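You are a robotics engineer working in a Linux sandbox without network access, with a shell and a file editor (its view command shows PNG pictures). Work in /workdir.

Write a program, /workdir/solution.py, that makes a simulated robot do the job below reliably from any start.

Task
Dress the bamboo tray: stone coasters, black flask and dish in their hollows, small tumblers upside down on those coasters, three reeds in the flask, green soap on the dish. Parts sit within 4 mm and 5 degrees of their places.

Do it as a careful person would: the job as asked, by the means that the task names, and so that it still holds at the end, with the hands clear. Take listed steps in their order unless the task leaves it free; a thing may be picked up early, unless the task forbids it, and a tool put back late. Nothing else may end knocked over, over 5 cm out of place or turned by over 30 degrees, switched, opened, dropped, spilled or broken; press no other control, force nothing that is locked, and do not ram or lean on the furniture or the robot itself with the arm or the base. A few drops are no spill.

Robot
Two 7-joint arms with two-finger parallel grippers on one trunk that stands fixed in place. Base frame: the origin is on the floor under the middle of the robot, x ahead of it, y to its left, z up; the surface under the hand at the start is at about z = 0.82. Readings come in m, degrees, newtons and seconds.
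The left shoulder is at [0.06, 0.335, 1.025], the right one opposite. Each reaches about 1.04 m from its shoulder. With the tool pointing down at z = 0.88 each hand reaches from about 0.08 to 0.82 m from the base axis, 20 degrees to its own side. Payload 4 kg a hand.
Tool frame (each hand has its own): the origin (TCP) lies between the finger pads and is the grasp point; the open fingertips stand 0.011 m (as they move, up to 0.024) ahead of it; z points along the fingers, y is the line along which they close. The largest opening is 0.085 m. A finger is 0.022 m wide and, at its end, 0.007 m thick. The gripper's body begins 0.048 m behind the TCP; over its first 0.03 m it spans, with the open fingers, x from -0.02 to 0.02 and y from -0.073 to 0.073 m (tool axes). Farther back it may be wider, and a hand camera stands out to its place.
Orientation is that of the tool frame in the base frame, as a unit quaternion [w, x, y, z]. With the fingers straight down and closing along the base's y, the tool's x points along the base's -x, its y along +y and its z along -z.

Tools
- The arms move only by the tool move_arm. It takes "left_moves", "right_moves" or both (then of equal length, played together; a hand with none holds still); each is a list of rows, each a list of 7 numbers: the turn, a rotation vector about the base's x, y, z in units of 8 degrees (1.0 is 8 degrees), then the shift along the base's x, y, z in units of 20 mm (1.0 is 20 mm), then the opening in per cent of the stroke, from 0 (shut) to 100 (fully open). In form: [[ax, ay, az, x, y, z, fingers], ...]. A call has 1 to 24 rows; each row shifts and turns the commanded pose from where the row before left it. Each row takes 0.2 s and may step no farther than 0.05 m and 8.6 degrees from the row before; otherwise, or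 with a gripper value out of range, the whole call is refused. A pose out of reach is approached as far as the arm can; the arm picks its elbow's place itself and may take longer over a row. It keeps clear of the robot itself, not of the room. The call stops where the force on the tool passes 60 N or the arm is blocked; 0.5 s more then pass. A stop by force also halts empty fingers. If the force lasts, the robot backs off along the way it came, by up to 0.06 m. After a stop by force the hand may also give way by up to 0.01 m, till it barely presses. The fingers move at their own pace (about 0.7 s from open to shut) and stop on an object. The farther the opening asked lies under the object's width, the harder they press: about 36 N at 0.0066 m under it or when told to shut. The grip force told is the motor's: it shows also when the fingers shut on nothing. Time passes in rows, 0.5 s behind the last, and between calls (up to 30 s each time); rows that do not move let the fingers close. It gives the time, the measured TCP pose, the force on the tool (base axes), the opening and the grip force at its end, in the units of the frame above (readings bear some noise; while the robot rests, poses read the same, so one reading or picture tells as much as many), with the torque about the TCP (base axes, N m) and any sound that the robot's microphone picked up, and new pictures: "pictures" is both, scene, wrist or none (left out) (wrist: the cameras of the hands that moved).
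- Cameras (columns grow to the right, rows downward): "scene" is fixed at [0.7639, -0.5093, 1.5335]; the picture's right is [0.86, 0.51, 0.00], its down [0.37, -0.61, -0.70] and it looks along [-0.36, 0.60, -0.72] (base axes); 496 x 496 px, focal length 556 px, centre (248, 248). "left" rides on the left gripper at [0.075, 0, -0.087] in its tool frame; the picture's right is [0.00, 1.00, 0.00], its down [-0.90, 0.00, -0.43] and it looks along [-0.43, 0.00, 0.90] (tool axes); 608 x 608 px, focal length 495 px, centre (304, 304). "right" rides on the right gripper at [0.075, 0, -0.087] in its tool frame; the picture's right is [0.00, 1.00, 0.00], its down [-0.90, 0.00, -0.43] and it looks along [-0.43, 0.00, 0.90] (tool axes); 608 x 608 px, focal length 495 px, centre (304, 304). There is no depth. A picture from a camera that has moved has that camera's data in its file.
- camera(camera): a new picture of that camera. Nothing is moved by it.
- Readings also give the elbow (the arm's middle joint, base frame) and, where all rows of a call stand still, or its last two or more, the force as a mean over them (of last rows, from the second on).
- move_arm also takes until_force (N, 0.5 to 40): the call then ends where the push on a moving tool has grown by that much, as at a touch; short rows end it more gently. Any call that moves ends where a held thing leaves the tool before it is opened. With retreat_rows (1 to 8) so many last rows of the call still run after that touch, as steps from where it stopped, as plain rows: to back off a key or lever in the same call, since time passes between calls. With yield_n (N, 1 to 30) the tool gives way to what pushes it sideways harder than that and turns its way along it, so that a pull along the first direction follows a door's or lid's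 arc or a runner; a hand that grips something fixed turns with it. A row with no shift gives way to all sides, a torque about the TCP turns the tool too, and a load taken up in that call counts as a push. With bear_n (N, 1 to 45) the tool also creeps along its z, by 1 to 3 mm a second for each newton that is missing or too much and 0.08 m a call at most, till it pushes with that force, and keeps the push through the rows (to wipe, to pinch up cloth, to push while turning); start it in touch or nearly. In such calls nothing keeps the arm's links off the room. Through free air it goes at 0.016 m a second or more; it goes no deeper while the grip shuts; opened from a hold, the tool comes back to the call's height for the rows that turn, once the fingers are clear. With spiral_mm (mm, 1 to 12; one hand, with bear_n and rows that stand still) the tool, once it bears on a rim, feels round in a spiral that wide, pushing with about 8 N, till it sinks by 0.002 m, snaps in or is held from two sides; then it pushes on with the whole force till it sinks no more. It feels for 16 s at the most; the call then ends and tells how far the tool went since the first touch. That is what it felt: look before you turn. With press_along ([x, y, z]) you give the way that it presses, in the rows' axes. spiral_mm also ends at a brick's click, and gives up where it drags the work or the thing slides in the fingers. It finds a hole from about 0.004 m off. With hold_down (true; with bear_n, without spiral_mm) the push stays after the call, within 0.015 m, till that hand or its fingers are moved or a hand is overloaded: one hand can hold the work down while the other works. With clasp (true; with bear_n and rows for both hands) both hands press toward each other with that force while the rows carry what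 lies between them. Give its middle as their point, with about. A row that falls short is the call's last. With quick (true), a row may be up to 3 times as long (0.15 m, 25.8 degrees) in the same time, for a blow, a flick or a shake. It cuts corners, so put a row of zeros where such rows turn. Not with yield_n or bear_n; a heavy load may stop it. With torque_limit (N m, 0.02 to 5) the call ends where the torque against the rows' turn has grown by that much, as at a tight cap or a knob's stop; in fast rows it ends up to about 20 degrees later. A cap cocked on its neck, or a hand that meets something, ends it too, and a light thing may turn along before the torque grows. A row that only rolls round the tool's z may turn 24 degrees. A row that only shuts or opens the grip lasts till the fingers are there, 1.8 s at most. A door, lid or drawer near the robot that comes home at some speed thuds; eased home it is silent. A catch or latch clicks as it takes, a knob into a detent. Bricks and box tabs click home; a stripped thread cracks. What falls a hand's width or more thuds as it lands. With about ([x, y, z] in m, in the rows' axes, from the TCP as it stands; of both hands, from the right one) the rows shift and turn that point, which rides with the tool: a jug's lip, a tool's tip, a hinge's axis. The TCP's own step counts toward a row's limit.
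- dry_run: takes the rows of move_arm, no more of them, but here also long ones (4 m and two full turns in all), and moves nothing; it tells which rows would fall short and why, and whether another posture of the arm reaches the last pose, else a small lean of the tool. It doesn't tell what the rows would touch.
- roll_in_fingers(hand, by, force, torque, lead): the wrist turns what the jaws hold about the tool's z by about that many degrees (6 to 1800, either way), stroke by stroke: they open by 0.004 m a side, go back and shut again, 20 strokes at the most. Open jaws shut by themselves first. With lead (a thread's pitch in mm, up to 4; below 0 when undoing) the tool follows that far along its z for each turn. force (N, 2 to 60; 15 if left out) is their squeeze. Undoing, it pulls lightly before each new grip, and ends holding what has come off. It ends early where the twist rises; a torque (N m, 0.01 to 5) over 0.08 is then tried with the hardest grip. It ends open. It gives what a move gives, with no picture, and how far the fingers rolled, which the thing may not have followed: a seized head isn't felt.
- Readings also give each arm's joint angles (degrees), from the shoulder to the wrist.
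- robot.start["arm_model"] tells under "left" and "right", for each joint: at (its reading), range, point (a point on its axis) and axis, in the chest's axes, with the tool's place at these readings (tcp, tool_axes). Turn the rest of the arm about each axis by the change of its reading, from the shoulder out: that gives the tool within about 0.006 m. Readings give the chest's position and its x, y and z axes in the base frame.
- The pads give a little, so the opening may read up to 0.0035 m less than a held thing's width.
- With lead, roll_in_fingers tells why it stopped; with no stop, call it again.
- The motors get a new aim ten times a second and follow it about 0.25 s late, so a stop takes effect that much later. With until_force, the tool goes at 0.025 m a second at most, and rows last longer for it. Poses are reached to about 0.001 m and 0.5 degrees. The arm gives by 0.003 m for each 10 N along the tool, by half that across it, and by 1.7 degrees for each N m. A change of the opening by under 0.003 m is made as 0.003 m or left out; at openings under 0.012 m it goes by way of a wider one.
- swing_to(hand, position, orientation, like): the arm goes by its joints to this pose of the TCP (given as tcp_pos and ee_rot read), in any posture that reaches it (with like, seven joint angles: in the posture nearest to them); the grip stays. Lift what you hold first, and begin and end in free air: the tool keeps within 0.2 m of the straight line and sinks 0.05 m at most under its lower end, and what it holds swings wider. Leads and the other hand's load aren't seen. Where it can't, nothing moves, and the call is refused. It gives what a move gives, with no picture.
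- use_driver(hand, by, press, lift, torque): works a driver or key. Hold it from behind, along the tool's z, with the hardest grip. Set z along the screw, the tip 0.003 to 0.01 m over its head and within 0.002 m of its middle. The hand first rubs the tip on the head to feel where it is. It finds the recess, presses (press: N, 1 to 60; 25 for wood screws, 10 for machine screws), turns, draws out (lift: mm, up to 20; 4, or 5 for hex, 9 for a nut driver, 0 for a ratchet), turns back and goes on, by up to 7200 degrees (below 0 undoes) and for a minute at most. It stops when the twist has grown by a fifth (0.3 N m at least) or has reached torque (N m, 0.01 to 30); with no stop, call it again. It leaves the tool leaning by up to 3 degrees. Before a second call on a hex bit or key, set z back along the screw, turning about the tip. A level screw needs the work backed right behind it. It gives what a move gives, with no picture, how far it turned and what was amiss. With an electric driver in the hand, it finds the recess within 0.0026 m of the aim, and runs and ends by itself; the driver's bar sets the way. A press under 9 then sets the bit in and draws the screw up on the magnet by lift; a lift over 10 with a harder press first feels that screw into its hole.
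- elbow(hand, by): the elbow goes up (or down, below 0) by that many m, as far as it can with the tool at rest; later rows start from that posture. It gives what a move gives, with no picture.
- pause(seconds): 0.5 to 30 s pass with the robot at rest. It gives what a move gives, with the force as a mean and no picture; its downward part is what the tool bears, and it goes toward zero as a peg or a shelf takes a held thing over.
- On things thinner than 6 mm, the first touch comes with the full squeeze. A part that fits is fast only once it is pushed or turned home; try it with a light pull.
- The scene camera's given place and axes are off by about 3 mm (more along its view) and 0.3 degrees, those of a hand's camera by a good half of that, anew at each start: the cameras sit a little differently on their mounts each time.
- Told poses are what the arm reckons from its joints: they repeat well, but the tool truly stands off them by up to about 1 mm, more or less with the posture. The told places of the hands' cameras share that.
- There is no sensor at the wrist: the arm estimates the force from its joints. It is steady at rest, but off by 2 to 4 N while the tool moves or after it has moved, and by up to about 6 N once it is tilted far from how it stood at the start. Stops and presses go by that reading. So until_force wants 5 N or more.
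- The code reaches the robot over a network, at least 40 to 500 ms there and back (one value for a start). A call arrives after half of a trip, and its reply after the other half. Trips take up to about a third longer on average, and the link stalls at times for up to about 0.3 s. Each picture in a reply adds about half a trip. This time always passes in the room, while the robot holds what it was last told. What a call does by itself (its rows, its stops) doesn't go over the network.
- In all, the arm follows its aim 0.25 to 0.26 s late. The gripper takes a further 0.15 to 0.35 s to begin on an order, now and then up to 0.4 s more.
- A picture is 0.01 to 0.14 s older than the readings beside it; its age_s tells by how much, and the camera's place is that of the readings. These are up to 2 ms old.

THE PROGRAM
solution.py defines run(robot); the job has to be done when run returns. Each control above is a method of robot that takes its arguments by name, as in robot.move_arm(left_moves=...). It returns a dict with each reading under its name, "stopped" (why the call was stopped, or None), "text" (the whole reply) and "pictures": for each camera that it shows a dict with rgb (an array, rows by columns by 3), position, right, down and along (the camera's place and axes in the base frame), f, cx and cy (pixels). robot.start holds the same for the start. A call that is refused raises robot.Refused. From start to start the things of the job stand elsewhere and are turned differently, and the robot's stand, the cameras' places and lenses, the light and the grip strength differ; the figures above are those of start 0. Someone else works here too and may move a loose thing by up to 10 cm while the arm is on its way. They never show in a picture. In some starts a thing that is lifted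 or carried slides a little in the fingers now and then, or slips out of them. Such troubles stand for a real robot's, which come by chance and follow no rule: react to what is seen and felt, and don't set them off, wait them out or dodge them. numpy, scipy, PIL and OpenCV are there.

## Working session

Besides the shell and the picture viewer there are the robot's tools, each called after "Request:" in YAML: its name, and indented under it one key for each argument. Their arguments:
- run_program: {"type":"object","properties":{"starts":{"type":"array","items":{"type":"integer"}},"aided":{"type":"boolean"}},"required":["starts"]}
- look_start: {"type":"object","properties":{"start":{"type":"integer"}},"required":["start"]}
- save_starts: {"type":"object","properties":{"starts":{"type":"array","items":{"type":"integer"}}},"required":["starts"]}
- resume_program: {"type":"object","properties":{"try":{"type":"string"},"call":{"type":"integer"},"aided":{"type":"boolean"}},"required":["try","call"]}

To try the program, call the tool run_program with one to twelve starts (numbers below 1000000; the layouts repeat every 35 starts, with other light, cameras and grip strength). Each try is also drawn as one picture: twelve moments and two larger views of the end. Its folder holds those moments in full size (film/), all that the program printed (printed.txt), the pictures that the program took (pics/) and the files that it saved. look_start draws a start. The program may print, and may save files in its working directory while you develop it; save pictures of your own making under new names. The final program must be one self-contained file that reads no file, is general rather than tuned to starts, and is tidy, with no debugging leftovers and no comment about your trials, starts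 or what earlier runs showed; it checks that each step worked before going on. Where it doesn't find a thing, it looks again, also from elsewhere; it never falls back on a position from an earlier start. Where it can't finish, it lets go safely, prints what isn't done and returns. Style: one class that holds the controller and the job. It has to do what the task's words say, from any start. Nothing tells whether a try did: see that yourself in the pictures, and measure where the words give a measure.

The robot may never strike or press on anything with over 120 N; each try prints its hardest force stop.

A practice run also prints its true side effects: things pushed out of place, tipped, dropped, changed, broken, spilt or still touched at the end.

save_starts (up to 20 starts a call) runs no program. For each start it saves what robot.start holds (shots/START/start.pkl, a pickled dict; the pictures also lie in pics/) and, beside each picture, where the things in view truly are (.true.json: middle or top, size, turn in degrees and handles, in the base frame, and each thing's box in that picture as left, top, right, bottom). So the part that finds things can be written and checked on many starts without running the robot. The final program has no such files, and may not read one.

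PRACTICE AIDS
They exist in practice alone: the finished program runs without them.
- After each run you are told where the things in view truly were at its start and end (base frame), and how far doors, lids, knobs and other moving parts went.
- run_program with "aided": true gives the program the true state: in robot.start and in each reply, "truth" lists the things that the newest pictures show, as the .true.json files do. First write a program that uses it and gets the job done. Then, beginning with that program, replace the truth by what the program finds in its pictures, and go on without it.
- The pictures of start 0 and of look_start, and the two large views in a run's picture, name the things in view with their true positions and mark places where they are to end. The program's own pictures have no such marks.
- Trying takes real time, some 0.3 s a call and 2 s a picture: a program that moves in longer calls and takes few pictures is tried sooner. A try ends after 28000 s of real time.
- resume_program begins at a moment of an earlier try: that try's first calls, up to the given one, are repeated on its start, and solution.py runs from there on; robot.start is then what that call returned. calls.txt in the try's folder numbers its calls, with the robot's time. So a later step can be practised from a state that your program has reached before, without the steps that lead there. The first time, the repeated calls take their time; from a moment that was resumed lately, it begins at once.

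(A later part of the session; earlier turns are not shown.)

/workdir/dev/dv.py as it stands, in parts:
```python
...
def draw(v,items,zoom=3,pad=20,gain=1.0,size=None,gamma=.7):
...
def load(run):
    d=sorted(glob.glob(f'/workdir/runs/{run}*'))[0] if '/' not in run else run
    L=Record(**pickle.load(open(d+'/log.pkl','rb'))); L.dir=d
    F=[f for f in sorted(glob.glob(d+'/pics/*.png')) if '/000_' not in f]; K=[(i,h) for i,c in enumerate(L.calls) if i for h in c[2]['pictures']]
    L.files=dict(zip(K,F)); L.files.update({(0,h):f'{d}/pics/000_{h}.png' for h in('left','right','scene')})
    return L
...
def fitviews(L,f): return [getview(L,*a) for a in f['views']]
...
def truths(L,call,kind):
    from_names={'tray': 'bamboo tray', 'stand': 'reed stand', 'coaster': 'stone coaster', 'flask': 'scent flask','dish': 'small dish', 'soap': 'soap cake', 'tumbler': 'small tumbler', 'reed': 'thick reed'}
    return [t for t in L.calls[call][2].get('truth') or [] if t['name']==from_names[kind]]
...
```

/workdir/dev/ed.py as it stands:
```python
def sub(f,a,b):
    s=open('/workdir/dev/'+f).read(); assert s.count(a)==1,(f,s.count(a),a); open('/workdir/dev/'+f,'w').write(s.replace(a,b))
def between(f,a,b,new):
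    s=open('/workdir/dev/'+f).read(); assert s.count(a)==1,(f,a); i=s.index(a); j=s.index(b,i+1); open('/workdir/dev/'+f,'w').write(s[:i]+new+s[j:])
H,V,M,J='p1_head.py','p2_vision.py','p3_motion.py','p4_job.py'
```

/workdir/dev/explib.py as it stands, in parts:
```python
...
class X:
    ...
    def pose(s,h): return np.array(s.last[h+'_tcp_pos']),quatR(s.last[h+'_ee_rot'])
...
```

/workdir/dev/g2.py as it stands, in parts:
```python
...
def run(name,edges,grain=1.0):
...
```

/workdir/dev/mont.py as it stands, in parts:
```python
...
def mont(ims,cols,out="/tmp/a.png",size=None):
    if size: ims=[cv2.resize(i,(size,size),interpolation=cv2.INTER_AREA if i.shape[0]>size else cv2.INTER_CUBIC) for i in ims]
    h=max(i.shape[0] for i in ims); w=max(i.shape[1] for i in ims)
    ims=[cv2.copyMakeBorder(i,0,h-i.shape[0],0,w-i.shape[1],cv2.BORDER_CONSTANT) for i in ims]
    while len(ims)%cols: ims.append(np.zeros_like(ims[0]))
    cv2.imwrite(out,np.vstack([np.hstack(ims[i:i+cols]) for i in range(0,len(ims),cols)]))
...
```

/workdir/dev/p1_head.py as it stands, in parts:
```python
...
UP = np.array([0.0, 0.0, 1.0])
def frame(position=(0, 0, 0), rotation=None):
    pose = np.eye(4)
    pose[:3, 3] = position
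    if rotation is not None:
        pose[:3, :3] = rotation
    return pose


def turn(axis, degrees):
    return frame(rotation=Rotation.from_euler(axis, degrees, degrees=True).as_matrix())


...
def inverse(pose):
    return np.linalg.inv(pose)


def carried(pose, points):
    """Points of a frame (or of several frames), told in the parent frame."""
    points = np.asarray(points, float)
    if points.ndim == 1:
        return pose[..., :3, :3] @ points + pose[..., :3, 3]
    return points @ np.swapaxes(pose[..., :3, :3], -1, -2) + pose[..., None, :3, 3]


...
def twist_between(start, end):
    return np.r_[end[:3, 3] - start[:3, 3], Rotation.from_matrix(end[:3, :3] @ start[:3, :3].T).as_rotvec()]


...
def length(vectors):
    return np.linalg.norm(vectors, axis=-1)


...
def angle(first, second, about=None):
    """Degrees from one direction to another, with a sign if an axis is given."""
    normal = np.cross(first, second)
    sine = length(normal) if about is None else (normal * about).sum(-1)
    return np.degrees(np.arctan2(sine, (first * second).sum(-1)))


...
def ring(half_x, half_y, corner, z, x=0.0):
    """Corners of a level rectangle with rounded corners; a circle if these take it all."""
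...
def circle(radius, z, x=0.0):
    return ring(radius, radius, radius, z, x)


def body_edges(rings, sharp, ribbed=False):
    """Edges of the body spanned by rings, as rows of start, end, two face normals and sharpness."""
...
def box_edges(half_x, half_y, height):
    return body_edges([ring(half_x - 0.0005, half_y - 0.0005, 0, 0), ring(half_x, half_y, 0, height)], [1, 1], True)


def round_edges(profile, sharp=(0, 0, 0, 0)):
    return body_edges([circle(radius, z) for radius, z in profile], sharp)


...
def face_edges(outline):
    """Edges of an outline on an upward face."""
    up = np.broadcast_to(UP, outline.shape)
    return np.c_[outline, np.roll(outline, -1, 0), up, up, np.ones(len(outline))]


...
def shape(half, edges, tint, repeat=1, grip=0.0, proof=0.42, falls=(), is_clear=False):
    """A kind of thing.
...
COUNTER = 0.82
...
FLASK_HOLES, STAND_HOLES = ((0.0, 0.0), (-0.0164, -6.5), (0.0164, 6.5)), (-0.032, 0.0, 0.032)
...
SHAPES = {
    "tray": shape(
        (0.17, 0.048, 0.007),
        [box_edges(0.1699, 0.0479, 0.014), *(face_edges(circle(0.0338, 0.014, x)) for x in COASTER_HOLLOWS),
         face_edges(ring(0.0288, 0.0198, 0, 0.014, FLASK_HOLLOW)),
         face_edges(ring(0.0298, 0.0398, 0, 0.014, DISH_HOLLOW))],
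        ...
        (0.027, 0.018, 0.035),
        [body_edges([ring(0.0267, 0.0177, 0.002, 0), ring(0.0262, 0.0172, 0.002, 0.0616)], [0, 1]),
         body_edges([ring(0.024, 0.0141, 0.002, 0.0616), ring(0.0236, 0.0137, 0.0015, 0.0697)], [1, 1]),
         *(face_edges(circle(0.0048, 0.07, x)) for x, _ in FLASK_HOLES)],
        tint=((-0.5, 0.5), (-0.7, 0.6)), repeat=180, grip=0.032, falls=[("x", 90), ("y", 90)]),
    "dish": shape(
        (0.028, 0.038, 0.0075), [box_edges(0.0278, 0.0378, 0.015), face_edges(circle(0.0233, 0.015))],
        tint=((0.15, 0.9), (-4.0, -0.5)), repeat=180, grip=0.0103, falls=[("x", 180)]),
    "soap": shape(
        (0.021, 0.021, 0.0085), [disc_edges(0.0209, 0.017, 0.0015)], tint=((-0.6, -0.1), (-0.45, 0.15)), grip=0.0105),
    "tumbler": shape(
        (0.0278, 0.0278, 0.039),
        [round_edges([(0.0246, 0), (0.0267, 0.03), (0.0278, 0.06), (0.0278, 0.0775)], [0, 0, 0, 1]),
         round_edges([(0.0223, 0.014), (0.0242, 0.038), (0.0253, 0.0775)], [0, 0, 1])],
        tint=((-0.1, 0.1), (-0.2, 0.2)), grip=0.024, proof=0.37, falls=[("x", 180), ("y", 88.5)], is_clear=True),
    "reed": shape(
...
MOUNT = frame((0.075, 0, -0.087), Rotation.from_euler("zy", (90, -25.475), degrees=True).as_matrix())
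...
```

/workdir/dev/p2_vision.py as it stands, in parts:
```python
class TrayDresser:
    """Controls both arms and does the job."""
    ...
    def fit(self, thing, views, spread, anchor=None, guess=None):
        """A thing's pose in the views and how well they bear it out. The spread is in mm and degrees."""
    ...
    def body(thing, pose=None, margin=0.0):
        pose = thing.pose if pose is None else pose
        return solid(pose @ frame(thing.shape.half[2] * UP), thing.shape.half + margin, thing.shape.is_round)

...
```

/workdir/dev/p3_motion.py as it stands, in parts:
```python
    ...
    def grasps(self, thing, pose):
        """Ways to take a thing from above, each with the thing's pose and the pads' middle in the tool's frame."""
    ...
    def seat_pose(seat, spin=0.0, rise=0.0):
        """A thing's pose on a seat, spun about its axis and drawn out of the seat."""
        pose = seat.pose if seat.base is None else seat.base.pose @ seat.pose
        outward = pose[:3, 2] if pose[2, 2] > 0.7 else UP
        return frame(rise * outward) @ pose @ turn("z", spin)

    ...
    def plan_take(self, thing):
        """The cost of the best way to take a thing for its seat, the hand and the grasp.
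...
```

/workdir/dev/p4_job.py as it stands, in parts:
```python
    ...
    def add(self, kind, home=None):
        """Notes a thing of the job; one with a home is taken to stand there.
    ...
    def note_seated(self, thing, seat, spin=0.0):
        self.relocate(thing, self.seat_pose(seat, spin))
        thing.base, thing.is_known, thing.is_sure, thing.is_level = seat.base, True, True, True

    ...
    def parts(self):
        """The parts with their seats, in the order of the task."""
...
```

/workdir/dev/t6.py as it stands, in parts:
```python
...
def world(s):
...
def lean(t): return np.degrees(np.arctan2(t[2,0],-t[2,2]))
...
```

```bash
cd /workdir/dev && mkdir -p old3 && cp p[1-4]_*.py tail.py old3/ && cat > x.py <<'E'
from ed import *
sub(H,'''def round_edges(profile, sharp=(0, 0, 0, 0)):''','''def block_edges(profile, corner, sharp):
    return body_edges([ring(half_x, half_y, corner, z) for half_x, half_y, z in profile], sharp)


def round_edges(profile, sharp=(0, 0, 0, 0)):''')
between(H,'''        [body_edges([ring(0.0267, 0.0177''','''        tint=((-0.5, 0.5)''','''        [block_edges([(0.0255, 0.0165, 0), (0.0269, 0.0179, 0.0014), (0.0269, 0.0179, 0.0569),
                      (0.0251, 0.0161, 0.0603)], 0.0025, [0, 0, 0, 0]),
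         block_edges([(0.0239, 0.0139, 0.0603), (0.0239, 0.0139, 0.0692), (0.0232, 0.0132, 0.07)], 0.0017, [0, 0, 0]),
         *(face_edges(circle(0.005, 0.07, x)) for x, _ in FLASK_HOLES)],
''')
sub(H,'''        (0.028, 0.038, 0.0075), [box_edges(0.0278, 0.0378, 0.015), face_edges(circle(0.0233, 0.015))],
''','''        (0.028, 0.038, 0.0075),
        [block_edges([(0.0277, 0.0377, 0), (0.0279, 0.0379, 0.0002), (0.0279, 0.0379, 0.0146),
                      (0.0271, 0.0371, 0.015)], 0.0011, [0, 0, 1, 0]), face_edges(circle(0.0239, 0.015))],
''')
E
python x.py; cat g1.py; cat g2.py; cat h1.py; cat h2.py; ls /workdir/runs
```

```text
# dataset of tumbler views: positives (logged fits near the truth) and negatives (random poses in the same views)
from dv import *
rng=np.random.default_rng(0); P=[];N=[]
for run in ['011_start2','012_start0','012_start1','012_start3','012_start4','012_start5','012_start6']:
    L=load(run); seen=set()
    for f in L.fits:
        if f['kind']=='tumbler' and not f['guess'] and not f['held'] and f['views']:
            c=carried(f['pose'],.039*UP); T=truths(L,f['call'],'tumbler'); t=min(T,key=lambda t:length(c-t['centre'])) if T else None
            key=(tuple((c*100).round()),round(f['views'][-1][2][2,3],2))
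            if t and length(c-t['centre'])<.004 and key not in seen:
                seen.add(key); p=f['pose'].copy(); mode='up' if p[2,2]>.7 else 'inv' if p[2,2]<-.7 else 'lie'
                if mode=='lie':
                    p=frame(t['centre'])@turn('z',np.degrees(np.arctan2(p[1,2],p[0,2])))@turn('y',88.5)@frame(-.039*UP)
                P.append((run,f['views'][-1],p,mode,f['others']))
    F=[f for f in L.fits if not f['guess'] and not f['held'] and len(f['views'])==1]
    for f in rng.choice(F,24):
        T=[t['centre'] for t in truths(L,f['call'],'tumbler')]
        for _ in range(20):
            c=np.r_[f['pose'][:2,3]+rng.uniform(-.07,.07,2),.859]
            if all(length(c-t)>.03 for t in T) and all(distance(Record(**o),c-.03*UP)>.02 for o in f['others']) and length(c[:2]-f['pose'][:2,3])>.05:
                lie=rng.random()<.4
                p=frame(c-lie*.012*UP)@turn('z',rng.uniform(0,360))@turn('y',88.5*lie)@frame(-.039*UP)
                N.append((run,f['views'][-1],p,'neg',f['others'])); break
pickle.dump((P,N),open('/tmp/glass.pkl','wb')); print(len(P),len(N))
from dv import *
P,N=pickle.load(open('/tmp/glass.pkl','rb')); Ls={r:load(r) for r in {p[0] for p in P}}
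def run(name,edges,grain=1.0):
    out={}
    for r,va,p,mode,others in P+N:
        L=Ls[r]; v=getview(L,*va); v.grain*=grain; D=TrayDresser(Record(start=L.calls[0][2]))
        B=[Record(**o) for o in others]+v.blockers; A=frame(carried(p,.039*UP))
        cues=lambda tw:D.edge_cues(v,edges,A@twisted(np.eye(4),tw)@inverse(A)@p,A,B,True)
        tw,s=D.align(cues,np.r_[.0025,.0025,.0005,0,0,np.radians(2)])
        pulls,c=cues(tw)
        if len(c)<60: continue
        m=np.minimum(ndimage.gaussian_filter1d(D.crests(c)[0],1.6,mode='constant')*4,1)
        out.setdefault(mode,[]).append((s,s-m[:,40:121].mean(),(s-m[:,40:121].mean())/(1-m[:,40:121].mean())))
    for j,n in enumerate(('s','s-c','rel')):
        print(name,n,' | '.join('%s %s'%(k,np.sort(np.array(x)[:,j])[[0,1,2,len(x)//2]if k!='neg' and len(x)>2 else [0] if k!='neg' else [-1,-2,-4,-8,len(x)//2]]) for k,x in sorted(out.items())),flush=True)
if __name__=='__main__':
    E=SHAPES['tumbler'].edges
    run('base',E); run('g.7',E,.7); run('g.5',E,.5)
    outer=[(0.0246, 0), (0.0267, 0.03), (0.0278, 0.06), (0.0278, 0.0775)]
    run('outer',round_edges(outer,[0,0,0,1]),.7); run('outer+base',round_edges(outer,[1,0,0,1]),.7)
# in-hand fits against the truth: the first fit of each hold
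from dv import *
np.set_printoptions(precision=1)
R={}
for r in sorted(sum((glob.glob('/workdir/runs/%s*'%a) for a in sys.argv[1:]),[])):
    L=load(r); last=(None,None,-9)
    for f in L.fits:
        if f['held'] and f['views'][-1][1]==f['held']:
            S=SHAPES[f['kind']]; c0,c1=(carried(f[k],S.half[2]*UP) for k in('start','pose')); T=truths(L,f['call'],f['kind'])
            if not T: continue
            t=min(T,key=lambda t:length(c1-t['centre'])); first=last[:2]!=(f['name'],f['held']) or f['call']-last[2]>14; last=(f['name'],f['held'],f['call'])
            tl=[angle(f[k][:3,2],UP) for k in('start','pose')]; d=twist_between(np.eye(4),inverse(f['anchor'])@f['pose']@inverse(f['start'])@f['anchor'])
            R.setdefault(f['kind'],[]).append(np.degrees(d[4]))
            if abs(np.degrees(d[4]))>1.5 or abs(tl[1]-t['tilt'])>1.5 or abs(tl[0]-t['tilt'])>1.5 or length(d[:3])>.0025:
                print(r[14:],f['call'],f['kind'],'1st'*first,'%.2f'%f['support'],'d',d[[0,2]]*1000,'%.1f'%np.degrees(d[4]),'tilt %.1f>%.1f T%d'%(*tl,t['tilt']),'E0',(c0-t['centre'])*1000,'E1',(c1-t['centre'])*1000)
print({k:(len(x),round(np.std(x),2)) for k,x in R.items()})
import glob,re,sys,numpy as np
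R={}
for r in sorted(sum((glob.glob('/workdir/runs/%s*'%a) for a in sys.argv[1:]),[])):
    k=None
    for l in open(r+'/dev.log'):
        m=re.search(r'fit (\w+)\*',l)
        if m: k=m[1]
        if ' pick ' in l or 'pass_over' in l: k=None; 
        m=re.search(r'feel (\w+) \[(.*?)\]',l)
        if m and k and ' put ' in last: R.setdefault(k,[]).append(float(m[2].split()[2])-7)
        if re.search(r'\d (put|pick|pass_over) ',l): last=l
for k,v in R.items(): print(k,np.sort(v).round(1))
003_start2
004_start0
005_start0
006_start1
006_start12
006_start19
006_start2
006_start22
006_start24
006_start31
006_start34
006_start4
006_start7
007_start1
008_start0
009_start0
010_start0
010_start1
011_start0
011_start1
011_start2
011_start4
012_start0
012_start1
012_start3
012_start4
012_start5
012_start6
013_start1
013_start16
013_start20
013_start28
013_start32
013_start5
013_start7
013_start8
```

```bash
cd /workdir/dev && cat > pf4.py <<'E'
from dv import *
rng=np.random.default_rng(1); C=[]
for r in sorted(glob.glob('/workdir/runs/013*'))+sorted(glob.glob('/workdir/runs/012_start[03]')):
    L=load(r); got={}
    for f in L.fits:
        if f['kind']=='tumbler' and not f['guess'] and f['support']>.4:
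            c=carried(f['pose'],.039*UP); T=truths(L,f['call'],'tumbler')
            if not T: continue
            t=min(T,key=lambda t:length(c-t['centre']))
            mode=('up' if f['pose'][2,2]>.9 else 'inv' if f['pose'][2,2]<-.9 else 'side')+('H' if f['held'] else '')
            if f['held'] and f['views'][-1][1]!=f['held']: mode='taker'
            if length(c-t['centre'])<.006 and length(f['views'][-1][2][:3,3]-c)<.25: got.setdefault(mode,[]).append((f,t))
    for m,x in got.items():
        if m!='side' and (m in('invH','up') or rng.random()<.6):
            f,t=x[rng.integers(len(x))]; p=f['pose'].copy(); p[2,3]+=t['centre'][2]-carried(p,.039*UP)[2]
            C.append((L,f,fitviews(L,f)[:1],m,p))
print(len(C),[c[3] for c in C])
P=dict(r0=23.5,r1=26.7,z1=30,z2=60,i0=21,zi=14,i1=24.2,zj=38,i2=25.3,top=77.5)
def edges(P,sh=(0,0)):
    p=Record(**{k:v/1000 for k,v in P.items()})
    return np.vstack([round_edges([(p.r0,0),(p.r1,p.z1),(.0278,p.z2),(.0278,p.top)],[sh[0],0,0,1]),round_edges([(p.i0,p.zi),(p.i1,p.zj),(p.i2,p.top)],[sh[1],0,1])])
def score(E,detail=False):
    out={}
    for L,f,V,m,p0 in C:
        D=TrayDresser(Record(start=L.calls[0][2])); D.scatter=D.scatter[:30]; th=D.add('tumbler'); th.shape=Record(**{**vars(th.shape),'edges':E}); th.pose=p0
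        if f['held']: D.grips={f['held']:Record(thing=th)}
        p,s=D.fit(th,V,(1.5,1.5,2.5 if detail else .4,.3,.3,.1),frame(carried(p0,.039*UP))); out.setdefault(m,[]).append((s,(p-p0)[2,3]*1000))
    if detail:
        for m,x in out.items(): x=np.array(x); print('  ',m,'%.2f'%x[:,0].mean(),'dz',x[:,1].round(1))
    return np.mean([s for x in out.values() for s,_ in x])
if __name__=='__main__':
    print('old',score(SHAPES['tumbler'].edges,True))
    S={sh:score(edges(P,sh)) for sh in((0,0),(0,1),(1,0),(1,1))}; print(S); sh=max(S,key=S.get); best=S[sh]
    for step in(1,.5,.25):
        for k in P:
            for sg in(1,-1):
                while True:
                    Q={**P,k:P[k]+sg*step*(5 if k in('z1','z2','zj') else 2 if k=='zi' else .5 if k in('top','i2') else 1)}
                    s=score(edges(Q,sh))
                    if s<=best+.0007 or Q['top']>78 or Q['z2']>76: break
                    P,best=Q,s
        print({k:round(v,2) for k,v in P.items()},best,flush=True)
    score(edges(P,sh),True)
E
time python pf4.py
```

```text
39 ['up', 'taker', 'invH', 'inv', 'up', 'taker', 'invH', 'inv', 'up', 'sideH', 'taker', 'invH', 'inv', 'up', 'sideH', 'taker', 'invH', 'up', 'sideH', 'invH', 'up', 'sideH', 'taker', 'invH', 'up', 'sideH', 'invH', 'up', 'taker', 'invH', 'inv', 'up', 'invH', 'inv', 'up', 'sideH', 'taker', 'invH', 'inv']
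   up 0.61 dz [ 0.6 -0.   0.4  2.2  0.7  0.3  0.4  0.3  0.4 -0.1]
   taker 0.51 dz [-0.1  0.1 -0.1  0.3 -0.5 -0.1  1.8]
   invH 0.56 dz [-3.2 -2.5 -3.7 -1.2 -3.  -2.4 -4.1 -4.7 -3.1 -1.6]
   inv 0.63 dz [-3.  -2.9 -3.5 -2.1 -2.1 -1.1]
   sideH 0.58 dz [-0.6  0.8  0.1 -0.  -0.6  0.2]
old 0.57673836
{(0, 0): np.float32(0.56072384), (0, 1): np.float32(0.5524762), (1, 0): np.float32(0.5445174), (1, 1): np.float32(0.5291182)}
{'r0': 23.5, 'r1': 25.7, 'z1': 30, 'z2': 60, 'i0': 21, 'zi': 14, 'i1': 23.2, 'zj': 28, 'i2': 25.3, 'top': 78.0} 0.57002974
{'r0': 23.5, 'r1': 25.7, 'z1': 32.5, 'z2': 65.0, 'i0': 21.5, 'zi': 14, 'i1': 22.7, 'zj': 25.5, 'i2': 25.05, 'top': 78.0} 0.6013724
{'r0': 23.75, 'r1': 26.2, 'z1': 32.5, 'z2': 66.25, 'i0': 21.5, 'zi': 14, 'i1': 22.95, 'zj': 25.5, 'i2': 25.05, 'top': 78.0} 0.6101779
   up 0.66 dz [0.7 0.1 0.4 2.4 1.1 0.7 0.7 0.5 0.6 0.1]
   taker 0.50 dz [ 0.2 -0.  -0.2  0.2 -0.4 -0.1  1.6]
   invH 0.63 dz [ 0.3  1.  -1.   2.2  0.4 -0.1 -2.5 -2.   0.3  0.9]
   inv 0.67 dz [-0.4 -0.1 -0.5  1.   0.9  1.9]
   sideH 0.61 dz [-0.5  1.3  0.4  0.2 -0.6  0.3]
real	2m34.861s
user	2m34.441s
sys	0m0.403s
```

```bash
cd /workdir/dev && cat > x.py <<'E'
from g2 import *
run('old',SHAPES['tumbler'].edges)
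E=np.vstack([round_edges([(0.02375, 0), (0.0262, 0.0325), (0.0278, 0.066), (0.0278, 0.078)], [0, 0, 0, 1]),round_edges([(0.0215, 0.014), (0.023, 0.0255), (0.0251, 0.078)], [0, 0, 1])])
run('new',E)
from pf4 import C
ims=[draw(V[0],[(E,p,True)],size=400) for L,f,V,m,p in [C[i] for i in (0,1,2,3,9,15)]]
mont(ims,3)
E
ls /tmp/glass.pkl; cat mont.py; time python x.py
```

```text
/tmp/glass.pkl
import sys,cv2,numpy as np
def mont(ims,cols,out="/tmp/a.png",size=None):
    if size: ims=[cv2.resize(i,(size,size),interpolation=cv2.INTER_AREA if i.shape[0]>size else cv2.INTER_CUBIC) for i in ims]
    h=max(i.shape[0] for i in ims); w=max(i.shape[1] for i in ims)
    ims=[cv2.copyMakeBorder(i,0,h-i.shape[0],0,w-i.shape[1],cv2.BORDER_CONSTANT) for i in ims]
    while len(ims)%cols: ims.append(np.zeros_like(ims[0]))
    cv2.imwrite(out,np.vstack([np.hstack(ims[i:i+cols]) for i in range(0,len(ims),cols)]))
if __name__=='__main__':
    mont([cv2.imread(f) for f in sys.argv[4:]],int(sys.argv[2]),sys.argv[1],int(sys.argv[3]) or None)
old s inv [0.47 0.48 0.56 0.59] | lie [0.48] | neg [0.27 0.25 0.25 0.23 0.15] | up [0.55 0.59 0.6  0.67]
old s-c inv [0.22 0.26 0.27 0.3 ] | lie [0.26] | neg [0.13 0.12 0.09 0.08 0.03] | up [0.33 0.34 0.36 0.43]
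old rel inv [0.3  0.33 0.4  0.43] | lie [0.33] | neg [0.15 0.13 0.11 0.09 0.04] | up [0.43 0.46 0.48 0.57]
new s inv [0.49 0.51 0.54 0.63] | lie [0.53] | neg [0.29 0.26 0.24 0.23 0.15] | up [0.6  0.65 0.69 0.76]
new s-c inv [0.24 0.27 0.27 0.33] | lie [0.31] | neg [0.15 0.12 0.1  0.09 0.03] | up [0.37 0.4  0.46 0.52]
new rel inv [0.33 0.35 0.37 0.49] | lie [0.4] | neg [0.17 0.14 0.11 0.1  0.04] | up [0.48 0.54 0.6  0.68]
39 ['up', 'taker', 'invH', 'inv', 'up', 'taker', 'invH', 'inv', 'up', 'sideH', 'taker', 'invH', 'inv', 'up', 'sideH', 'taker', 'invH', 'up', 'sideH', 'invH', 'up', 'sideH', 'taker', 'invH', 'up', 'sideH', 'invH', 'up', 'taker', 'invH', 'inv', 'up', 'invH', 'inv', 'up', 'sideH', 'taker', 'invH', 'inv']
real	0m47.522s
user	1m22.698s
sys	0m1.847s
```

View /tmp/a.png

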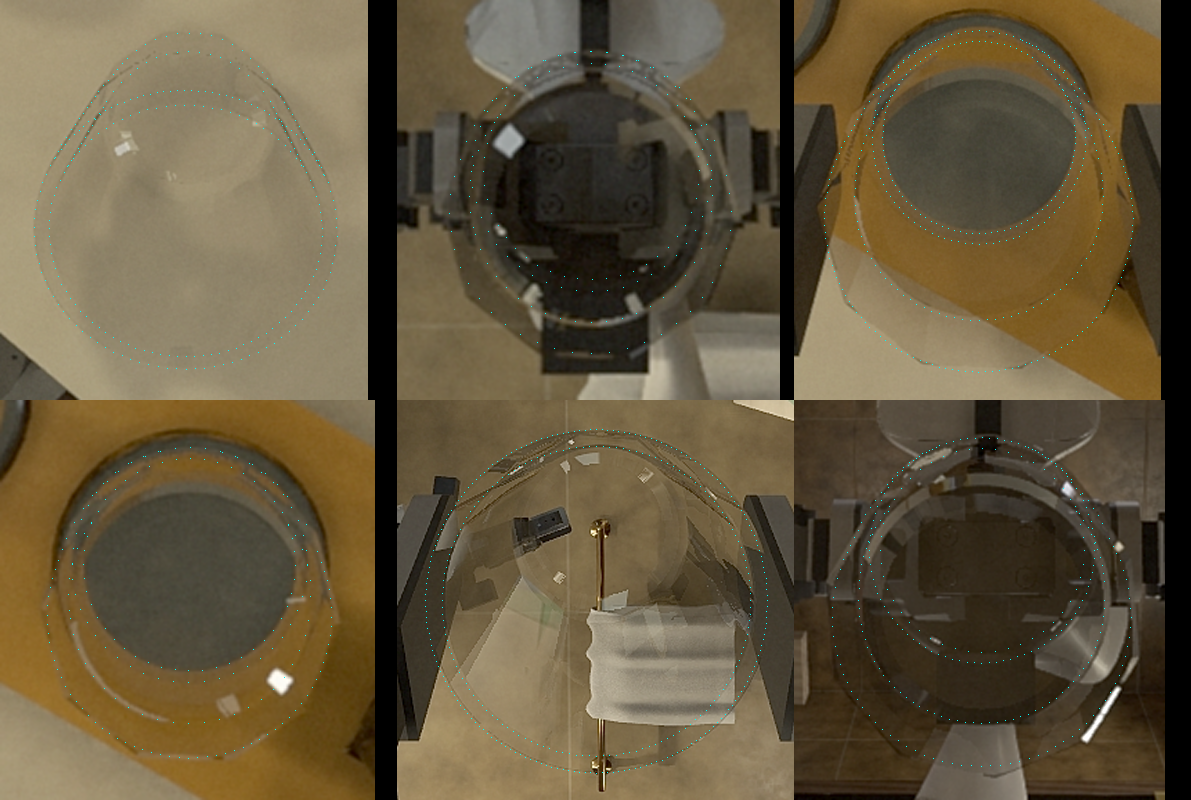

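```bash
cd /workdir/dev && cat > x.py <<'E'
from ed import *
between(H,'''        [round_edges([(0.0246, 0)''','''        tint=((-0.1, 0.1)''','''        [round_edges([(0.0238, 0), (0.0262, 0.0325), (0.0278, 0.066), (0.0278, 0.078)], [0, 0, 0, 1]),
         round_edges([(0.0215, 0.014), (0.023, 0.0255), (0.0251, 0.078)], [0, 0, 1])],
''')
sub(H,'proof=0.37','proof=0.38')
E
python x.py; cat > h3.py <<'E'
# free height of things on the counter, per hand
from dv import *
np.set_printoptions(precision=1)
for r in sorted(sum((glob.glob('/workdir/runs/%s*'%a) for a in sys.argv[1:]),[])):
    L=load(r); out={'left':[],'right':[]}
    for f in L.fits:
        if not f['held'] and not f['guess'] and len(f['views'])==1 and f['kind'] not in('reed',) and abs(f['start'][2,3]-COUNTER)<.0005 and f['support']>.45:
            V=fitviews(L,f); D=TrayDresser(Record(start=L.calls[0][2])); th=D.add(f['kind']); th.pose=f['start']
            V[0].blockers=V[0].blockers+[Record(**o) for o in f['others']]
            p,s=D.fit(th,V,(2.5,2.5,1.5,0,0,2),frame(D.body(th).pose[:3,3]))
            out[V[0].hand].append('%s%+.1f'%(f['kind'][:2].upper() if f['kind'] in('tray','stand') else f['kind'][0],(p[2,3]-COUNTER)*1000))
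    print(r[14:])
    for h in out: print('  ',h[0],' '.join(out[h][:26]))
E
time python h3.py 013
```

```text
013_start1
   l c-0.9 c-1.2 TR-1.0 TR-1.2 TR-0.7 f-0.8 f+0.1 TR-1.2 TR-1.2 TR-1.4 TR-1.5 TR-1.2 TR-1.1 t+0.1 t-0.3 ST-1.7 ST-2.0 TR-0.7 TR+0.1 TR-0.0 TR-0.4
   r c+0.1 c-0.1 TR-0.2 TR-0.2 TR-0.3 d-0.3 d-0.6 TR-0.5 TR-0.6 TR-0.5 t+1.1 t+0.7 TR-0.2 TR-0.5 TR-0.7 ST-0.6 ST-1.0 TR-0.5 TR-0.5 TR-0.4 TR-0.4 ST-1.0 ST-0.7 TR-0.5 TR-0.4 TR-0.3
013_start16
   l c-0.5 c-0.3 TR-0.6 TR-0.7 TR-0.7 TR-1.2 TR-1.0 TR-0.9 t+0.3 t+0.0 ST-1.4 ST-1.2 TR-0.8 TR-0.1 TR-0.1 TR-0.5
   r c+0.3 c-0.1 TR-0.5 TR-0.6 TR-0.7 f-1.7 f-2.3 TR-0.8 TR-0.7 TR-0.8 d-0.7 d-0.5 TR-0.6 TR-1.3 TR-0.7 t+1.2 t+0.5 TR-0.7 TR-0.8 TR-0.9 ST-0.7 ST-1.3 TR-0.9 TR-0.9 TR-0.7 TR-0.9
013_start20
   l c-0.8 c-1.3 TR-1.0 TR-1.5 TR-1.4 c-0.4 c-0.9 TR-1.4 TR-1.4 TR-1.6 f-1.0 f-0.1 TR-1.9 TR-2.5 TR-1.8 TR-1.7 TR-1.7 TR-1.9 TR-1.8 TR-2.6 TR-2.0 ST-1.6 ST-1.6 TR-0.1 TR-0.3 TR-0.1
   r d-0.3 d-0.3 TR-0.7 TR-0.9 TR-0.8 t+0.6 t+0.4 t+0.7 t+0.3 s-0.5 s-1.0 TR-1.1 TR-0.8 TR-1.0
013_start28
   l c-0.2 c-0.4 TR+0.1 TR-0.4 TR-0.0 c+0.7 c+0.1 TR-0.3 TR-0.4 TR-0.1 TR-0.2 TR-0.8 TR-0.4 t+0.8 t+0.4
   r f+1.0 f+0.9 TR+1.0 TR+0.0 TR+1.0 d+0.7 d+0.8 TR+1.3 TR+0.1 TR+1.2 t+2.5 t+2.3 TR+0.8 TR+1.3 TR+1.1 ST-0.4 ST-0.6 TR+0.9 TR+0.7 TR+1.2 TR+1.0 ST-0.4 ST-0.5 TR-0.0 TR+0.4 TR+0.5
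013_start32
   l c-1.1 c-0.1 TR+0.1 TR-0.2 TR+0.1 c+0.1 c-0.2 TR-0.3 TR-0.5 TR-0.2 TR-0.3 TR-0.7 TR+0.1 t+0.3 t+0.1 ST-1.0 ST-1.1 TR-0.3 TR-0.1 TR-0.1 TR-0.3
   r f-0.7 f-1.4 TR+0.3 TR+0.5 TR+0.2 d-0.3 d-0.2 TR-0.4 TR-0.3 TR-0.3 t+1.4 t+1.0 TR-0.1 TR+0.3 TR+0.0 ST-0.4 ST-0.5 TR+0.1 TR-0.4 TR-0.2 TR-0.3 ST-0.5 ST-1.4 TR-0.4 TR-0.5 TR-0.6
013_start5
   l TR-0.2 TR-0.2 TR-0.5 TR-0.9 TR-0.6 TR-0.7 t+0.2 t-0.2
   r c-1.6 c-0.6 TR-0.5 TR-0.5 TR-0.5 c-0.4 c-0.5 TR-0.5 TR-0.8 TR-0.5 f-0.9 f-0.7 d-1.0 d-0.6 d-0.8 d-1.1 d-0.7 TR-1.1 TR-1.0 TR-1.0 t+0.7 t+0.3 TR-1.3 TR-1.1 TR-1.3 ST-1.3
013_start7
   l c-1.6 c-0.5 TR-0.6 TR-0.2 TR-0.7 c+0.1 c-0.4 TR-1.0 TR-0.9 TR-0.9 TR-1.0 TR-0.9 TR-1.0 TR-1.3 TR-1.0 TR-1.2 ST-1.4 ST-1.7 TR-0.3 TR-0.6 TR-0.8 TR-1.0 s-1.5 s-1.1 TR-1.0 TR-1.1
   r f-1.9 f+1.0 TR-0.8 TR-0.9 TR-0.8 d-1.1 d-0.7 TR-1.0 TR-0.9 TR-1.2 t+0.7 t+0.5 t+0.9 t+0.0 ST-1.3 ST-1.1 TR-1.1 TR-0.9 TR-0.9 TR-0.9 ST-1.6 ST-1.8 TR-0.7 TR-0.5 TR-0.6 TR-0.9
013_start8
   l c+0.3 c+0.1 TR+0.7 TR-0.2 TR+0.6 f-0.0 f-0.1 TR-0.3 TR-0.3 TR-0.4 TR+0.0 TR+0.2 TR+0.0 t+0.9 t+0.5 ST-0.6 ST-1.0 TR-0.4 TR+0.1 TR-0.3 TR-0.4
   r c-1.9 c-2.8 TR-2.3 TR-2.4 TR-2.2 d-2.1 d-1.6 TR-2.3 TR-2.6 TR-2.4 t-0.2 t-0.7 TR-2.2 TR-2.4 TR-2.2 TR-2.3 TR-2.3 ST-2.0 ST-2.1 TR-2.3 TR-2.4 TR-2.4 TR-2.5 ST-2.3 ST-2.4 TR-2.1
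real	0m49.668s
user	1m34.410s
sys	0m1.647s
```

```bash
cd /workdir/dev && cat > h4.py <<'E'
# in-hand fits redone from the logged start pose, for several leans
from dv import *
np.set_printoptions(precision=2)
out=[]
for r in sorted(sum((glob.glob('/workdir/runs/%s*'%a) for a in sys.argv[1:]),[])):
    L=load(r); last=(None,None,-9)
    for f in L.fits:
        if f['held'] and f['views'][-1][1]==f['held'] and f['kind']!='reed':
            S=SHAPES[f['kind']]; T=truths(L,f['call'],f['kind'])
            first=last[:2]!=(f['name'],f['held']) or f['call']-last[2]>14; last=(f['name'],f['held'],f['call'])
            if not T or not first: continue
            c0=carried(f['start'],S.half[2]*UP); t=min(T,key=lambda t:length(c0-t['centre']))
            V=fitviews(L,f); D=TrayDresser(Record(start=L.calls[0][2])); th=D.add(f['kind']); th.pose=f['start']; D.grips={f['held']:Record(thing=th)}
            A=f['anchor']; F=[]
            for lean in(-6,-4,-2,0,2,4,6):
                p,s=D.fit(th,V[:1],(2.5,.5,2.5,.6,.7,.6),A,A@turn('y',lean)@inverse(A)@th.pose)
                d=twist_between(np.eye(4),inverse(A)@p@inverse(f['start'])@A)
                F.append((s,np.degrees(d[4]),angle(p[:3,2],UP),*((carried(p,S.half[2]*UP)-t['centre'])*1000)))
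            out.append((r[14:],f['call'],f['kind'],t['tilt'],angle(f['start'][:3,2],UP),np.array(F)))
pickle.dump(out,open('/tmp/h4.pkl','wb'))
E
time python h4.py 012 013; cat > x.py <<'E'
import pickle,numpy as np
np.set_printoptions(precision=2,suppress=True,linewidth=200)
O=pickle.load(open('/tmp/h4.pkl','rb')); print(len(O))
for pen in(0,.005,.01,.015,.02,.03):
    R={}
    for r,c,k,tt,t0,F in O:
        b=F[np.argmax(F[:,0]-pen*abs(F[:,1]))]; R.setdefault(k,[]).append((abs(b[2]-tt),np.hypot(b[3],b[4])))
    print(pen,{k:np.r_[np.mean(v,0),np.max(v,0)].round(1).tolist() for k,v in R.items()})
for r,c,k,tt,t0,F in O:
    b=F[np.argmax(F[:,0]-.02*abs(F[:,1]))]
    if abs(b[2]-tt)>1.4 or abs(b[1])>1.5: print(r,c,k,'T',tt,'start %.1f'%t0,'best',b,'\n    ',F[:,0],F[:,1])
E
python x.py
```

```text
125
0 {'coaster': [0.5, 0.9, 1.6, 2.2], 'flask': [0.7, 1.2, 3.5, 2.8], 'dish': [0.5, 0.7, 1.2, 2.2], 'tumbler': [0.4, 1.1, 1.2, 2.4], 'soap': [0.6, 0.9, 2.0, 2.0]}
0.005 {'coaster': [0.4, 0.9, 1.1, 2.2], 'flask': [0.7, 1.2, 3.5, 2.8], 'dish': [0.5, 0.7, 1.2, 2.2], 'tumbler': [0.4, 1.1, 1.2, 2.4], 'soap': [0.6, 0.9, 2.0, 2.0]}
0.01 {'coaster': [0.4, 0.9, 1.1, 2.2], 'flask': [0.6, 1.1, 3.5, 2.8], 'dish': [0.5, 0.7, 1.2, 2.2], 'tumbler': [0.4, 1.0, 1.2, 2.4], 'soap': [0.6, 0.9, 2.0, 2.0]}
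0.015 {'coaster': [0.4, 0.9, 1.1, 2.2], 'flask': [0.6, 1.1, 3.5, 2.8], 'dish': [0.5, 0.7, 1.2, 2.2], 'tumbler': [0.4, 1.0, 1.2, 2.4], 'soap': [0.4, 0.9, 1.3, 2.0]}
0.02 {'coaster': [0.4, 0.9, 1.1, 2.2], 'flask': [0.6, 1.1, 3.5, 2.8], 'dish': [0.5, 0.7, 1.2, 2.2], 'tumbler': [0.4, 1.0, 1.2, 2.4], 'soap': [0.4, 0.9, 1.3, 2.0]}
0.03 {'coaster': [0.5, 0.9, 1.3, 2.2], 'flask': [0.6, 1.1, 3.5, 2.8], 'dish': [0.6, 0.7, 1.9, 2.2], 'tumbler': [0.4, 1.0, 1.2, 2.4], 'soap': [0.4, 0.9, 1.3, 2.0]}
012_start0 52 coaster T 4 start 0.1 best [ 0.89 -3.91  3.94  0.07  0.73  0.  ] 
     [0.86 0.89 0.87 0.79 0.7  0.62 0.56] [-5.15 -3.91 -2.71 -1.08  0.87  3.27  5.6 ]
012_start5 67 flask T 1 start 0.5 best [0.77 1.61 1.58 0.74 1.89 0.28] 
     [0.36 0.44 0.76 0.77 0.75 0.74 0.72] [-5.72 -2.26  1.47  1.61  1.74  1.88  2.08]
013_start1 92 dish T 3 start 0.1 best [ 0.67 -2.4   2.37  0.36  0.36 -0.35] 
     [0.63 0.67 0.67 0.64 0.57 0.52 0.49] [-4.82 -3.37 -2.4  -1.17  1.25  3.46  5.67]
013_start1 112 tumbler T 90 start 89.9 best [ 0.51 -1.65 89.79  0.28  0.4  -0.49] 
     [0.33 0.5  0.51 0.51 0.38 0.36 0.32] [-5.81 -2.41 -1.78 -1.65  1.24  3.7   5.58]
013_start16 68 flask T 0 start 0.3 best [ 0.74 -3.59  3.47 -2.05 -0.46  0.43] 
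     [0.68 0.68 0.74 0.59 0.63 0.53 0.47] [-5.86 -4.19 -3.59  0.02  0.78  3.29  5.44]
013_start20 83 dish T 4 start 0.2 best [ 0.85 -4.08  4.15  0.11 -0.37 -0.8 ] 
     [0.83 0.85 0.83 0.79 0.72 0.43 0.4 ] [-4.81 -4.08 -3.32 -2.55 -1.52  2.61  5.6 ]
013_start7 68 flask T 1 start 0.4 best [ 0.73 -1.84  1.62 -0.75 -0.32  0.05] 
     [0.67 0.69 0.73 0.66 0.66 0.66 0.47] [-5.48 -3.65 -1.84  0.41  1.45  1.97  5.22]
013_start7 85 dish T 4 start 0.1 best [ 0.73  3.77  3.85  0.42  0.31 -0.57] 
     [0.42 0.41 0.69 0.71 0.73 0.71 0.71] [-5.88 -4.27  3.27  3.54  3.77  4.89  5.16]
real	1m10.484s
user	2m18.109s
sys	0m0.595s
```

```bash
cd /workdir/dev && cat > x.py <<'E'
from dv import *
L=load('013_start16'); ims=[]
for f in L.fits:
    if f['kind']=='flask' and f['call'] in(68,70):
        V=fitviews(L,f); D=TrayDresser(Record(start=L.calls[0][2])); th=D.add('flask'); th.pose=f['start']; D.grips={f['held']:Record(thing=th)}; A=f['anchor']
        print(f['call'],truths(L,f['call'],'flask'))
        if f['call']==68:
          for lean in(0,-2):
            p,s=D.fit(th,V[:1],(2.5,.5,2.5,.6,.7,.6),A,A@turn('y',lean)@inverse(A)@th.pose)
            ims.append(draw(V[0],[(th.shape.edges,p,False)],size=620,gamma=.5))
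mont(ims,2)
E
python x.py; sed -n '/pick right flask/,/plan dish/p' /workdir/runs/013_start16/dev.log | cut -c1-170
```

```text
68 [{'name': 'scent flask', 'centre': [0.782, -0.115, 0.954], 'size': [0.054, 0.036, 0.07], 'yaw': -90.0, 'tilt': 0, 'foot_top_z': [0.919, 0.989]}]
70 [{'name': 'scent flask', 'centre': [0.785, -0.115, 0.875], 'size': [0.054, 0.036, 0.07], 'yaw': -90.0, 'tilt': 4, 'foot_top_z': [0.839, 0.912]}]
 58 152.9 pick right flask
 60 158.7    fit flask 0.77 [0.7 0.2 0. ] [-0.   0.  -0.2] tilt 0.0 E[-0.6 -0.   0. ] T0
 62 160.9    fit flask 0.65 [0.4 0.1 0.3] [-0.  0.  0.] tilt 0.0 E[-0.2  0.1  0.3] T0
 64 165.1    feel True [-0.1 -0.6  0.4] F [-0.3, -1.7, 2.5]
 65 167.3    fingers right 42.0 -> 0.0539 42.1 [-0.5, -0.9, 3.2]
 66 169.6 put right 
 68 174.4    fit flask* 0.66 [ 0.3 -0.  -1.6] [-0.  -4.3  0.1] tilt 4.2 E[-2.3 -0.5  1.4] T0
 70 176.9    fit flask* 0.67 [-0.1 -0.  -0.4] [-0.  -1.2  0. ] tilt 1.5 E[-2.7  0.4  2.1] T4
 75 183.9    feel False [-0.1  0.1  9.9] F [-1.0, 0.0, 3.6]
 76 186.3    fingers right 62.0 -> 0.0616 0.1 [-1.3, -0.2, 3.4]
 78 189.2    fit flask 0.69 [-0.3 -0.4  0.1] [ 0.  -0.   0.1] tilt 0.0 E[-3.6  0.7 -0.9] T6
 78 189.2    misfit flask 0.19
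 78 189.2 plan dish right cost 4.5 w 56 at [ 555.  -158.3  820. ] az 24 lean 10
```

View /tmp/a.png

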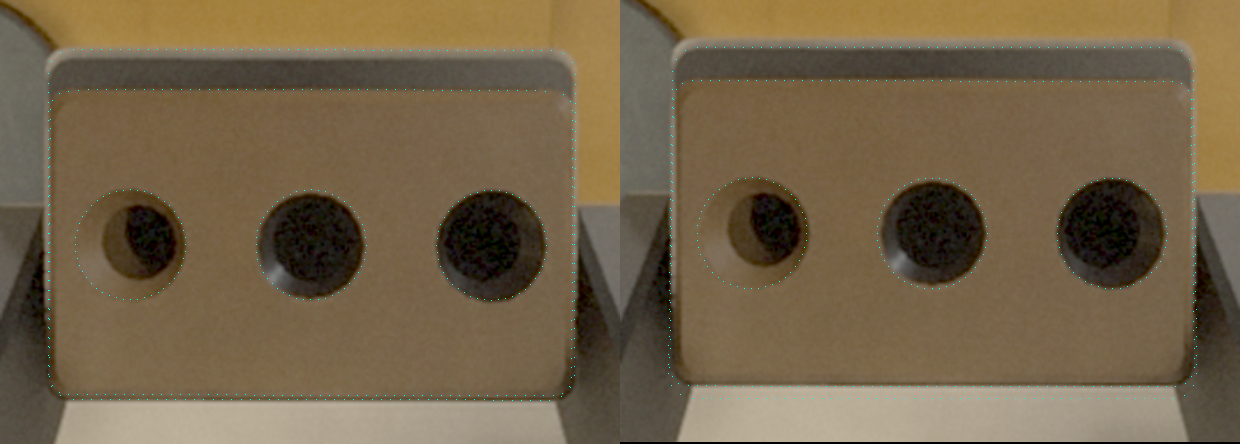

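```bash
cd /workdir/dev && grep -h "plan flask" /workdir/runs/01[23]*/dev.log | cut -c1-120; cat t6.py
```

```text
 59 150.8 plan flask right cost 0.0 w 54 at [503.2  24.2 820. ] az 21 lean 18
 72 189.3 plan flask left cost 2.7 w 54 at [660.3 -90.6 820. ] az 16 lean 40
 60 164.3 plan flask right cost 0.2 w 54 at [469.8 -98.  820. ] az 36 lean 10
 57 149.6 plan flask left cost 0.0 w 54 at [553.   60.9 820. ] az -69 lean 18
 57 154.4 plan flask right cost 0.1 w 54 at [ 629.4 -375.7  820. ] az -72 lean 18
 57 150.4 plan flask left cost 0.0 w 54 at [579.5  38.8 820. ] az -24 lean 18
 60 156.2 plan flask left cost 2.7 w 54 at [660.2 -90.6 820. ] az 16 lean 40
 58 152.9 plan flask right cost 4.2 w 54 at [658.6 -90.2 820. ] az 6 lean 25
 54 133.4 plan flask left cost 0.3 w 54 at [678.7  76.4 820. ] az 15 lean 25
 58 134.7 plan flask right cost 0.2 w 54 at [ 727.6 -307.7  820. ] az 60 lean 25
 54 147.4 plan flask right cost 4.6 w 54 at [662.1 -77.  820. ] az 14 lean 25
 57 154.7 plan flask right cost 0.1 w 54 at [ 629.5 -375.6  820. ] az -72 lean 18
 71 209.1 !!plan flask right cost 14.9 w 54 at [ 571.7 -358.3  838. ] az 41 lean 25
 89 249.4 plan flask left cost 5.6 w 54 at [554. 212. 838.] az -90 lean -25
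 57 143.4 plan flask right cost 3.7 w 54 at [ 763.  -160.6  820. ] az -24 lean 32
 59 148.2 plan flask left cost 0.0 w 54 at [ 478.6 -242.7  820. ] az -76 lean 18
# offline planning over all layouts with true poses
from dv import *
N={'tray':'bamboo tray','stand':'reed stand','coaster':'stone coaster','flask':'scent flask','dish':'small dish','soap':'soap cake','tumbler':'small tumbler'}
def world(s):
    st=pickle.load(open(f'/workdir/shots/{s}/start.pkl','rb')); D=TrayDresser(Record(start=st)); T=truth_of(s)
    for k,n in N.items():
        for t in T.get(n,[]):
            th=D.add(k); th.pose=tpose(t); th.is_known=th.is_sure=True
    tray,stand=D.things[:2]; D.spots=[t.pose[:2,3] for t in D.things[2:]]
    for x in STAND_HOLES: D.add('reed',D.seat_on(stand,frame((x,0,0)),STAND_DEPTH))
    x,y=tray.pose[:2,3]
    D.unseen_zones=[solid(frame((x+0.5+b,y,COUNTER)),(0.5,2,h)) for b,h in((0.06,0.08),(0.125,0.2),(0.2,1))]
    return D
def lean(t): return np.degrees(np.arctan2(t[2,0],-t[2,2]))
if __name__=='__main__':
  for s in map(int,sys.argv[1:]):
    D=world(s); out=[]; t0=time.time()
    if len(D.things)<12: print(s,'truth incomplete',len(D.things)); continue
    for th in D.parts():
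        c,h,g=D.plan_take(th); k=th.kind
        if h is None: out.append(k[0]+':NONE')
        else:
            if D.is_wrong_way_up(th): g=D.plan_pass(h,g)[2]
            out.append('%s:%s%.1f/%d%s'%(k[0],h[0].upper(),c,round(lean(D.seat_pose(th.seat)@inverse(g.pose))),'*'*int(g.cost>0.1)))
        D.note_seated(th,th.seat)
    print(s,'%.2f'%D.things[0].pose[0,3],' '.join(out),'%.0fs'%(time.time()-t0),flush=True)
```

```bash
cd /workdir/dev && cat > x.py <<'E'
from ed import *
between(M,'''                if thing.kind == "reed":
                    # Seen end on''','''                grasps.append(''','''                if thing.kind in ("reed", "flask"):
                    # Seen end on, a tall thing hides its foot from the camera, and so how it leans in the fingers.
                    eye = (inverse(held) @ MOUNT)[:2, 3]
                    flank = length(np.maximum(np.abs(eye) - thing.shape.half[:2], 0)) * thing.shape.half[2]
                    cost += 8 * np.exp(-(flank / 0.0005) ** 2)
''')
E
python x.py; cat > x.py <<'E'
from t6 import *
for s in range(35):
    D=world(s); out=[]
    if len(D.things)<12: continue
    for th in D.parts():
        if th.kind in('flask','reed'):
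            c,h,g=D.plan_take(th); eye=(inverse(g.pose)@MOUNT)[:2,3]
            out.append('%s:%s%.1f/%d e%.0f c%.1f'%(th.kind[0],h[0].upper(),c,round(lean(D.seat_pose(th.seat)@inverse(g.pose))),1000*length(np.maximum(abs(eye)-th.shape.half[:2],0)),g.cost))
        D.note_seated(th,th.seat)
    if D.things[0].pose[0,3]>.735: print(s,'%.2f'%D.things[0].pose[0,3],' | '.join(out),flush=True)
E
time python x.py
```

```text
1 0.77 f:L5.5/60 e27 c0.4 | r:R1.2/25 e21 c0.0 | r:L3.7/56 e25 c0.0 | r:R1.3/25 e22 c0.0
2 0.80 f:R2.9/25 e20 c1.8 | r:L2.3/50 e25 c0.0 | r:R2.3/19 e21 c0.0 | r:L3.5/44 e24 c0.0
9 0.74 f:R0.6/18 e29 c0.3 | r:R0.5/25 e22 c0.0 | r:R2.4/18 e22 c0.0 | r:R1.0/25 e22 c0.0
16 0.78 f:R9.6/18 e11 c5.9 | r:R1.0/25 e21 c0.0 | r:L3.8/56 e25 c0.0 | r:R1.4/25 e22 c0.0
20 0.79 f:L2.2/25 e20 c1.8 | r:L2.5/50 e25 c0.0 | r:L2.5/31 e21 c0.0 | r:L3.5/50 e25 c0.0
22 0.74 f:L0.9/18 e29 c0.3 | r:L0.9/25 e21 c0.0 | r:R1.6/19 e21 c0.0 | r:L1.0/25 e22 c0.0
28 0.79 f:R1.4/18 e25 c0.4 | r:R1.5/25 e21 c0.0 | r:R4.1/44 e25 c0.0 | r:R1.5/25 e22 c0.0
32 0.77 f:R10.4/18 e11 c5.9 | r:R0.9/25 e21 c0.0 | r:L3.7/56 e25 c0.0 | r:R1.2/25 e22 c0.0
33 0.79 f:R7.8/25 e11 c4.3 | r:R1.4/25 e21 c0.0 | r:L3.7/56 e25 c0.0 | r:R1.5/25 e22 c0.0
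real	0m24.871s
user	0m23.920s
sys	0m0.887s
```

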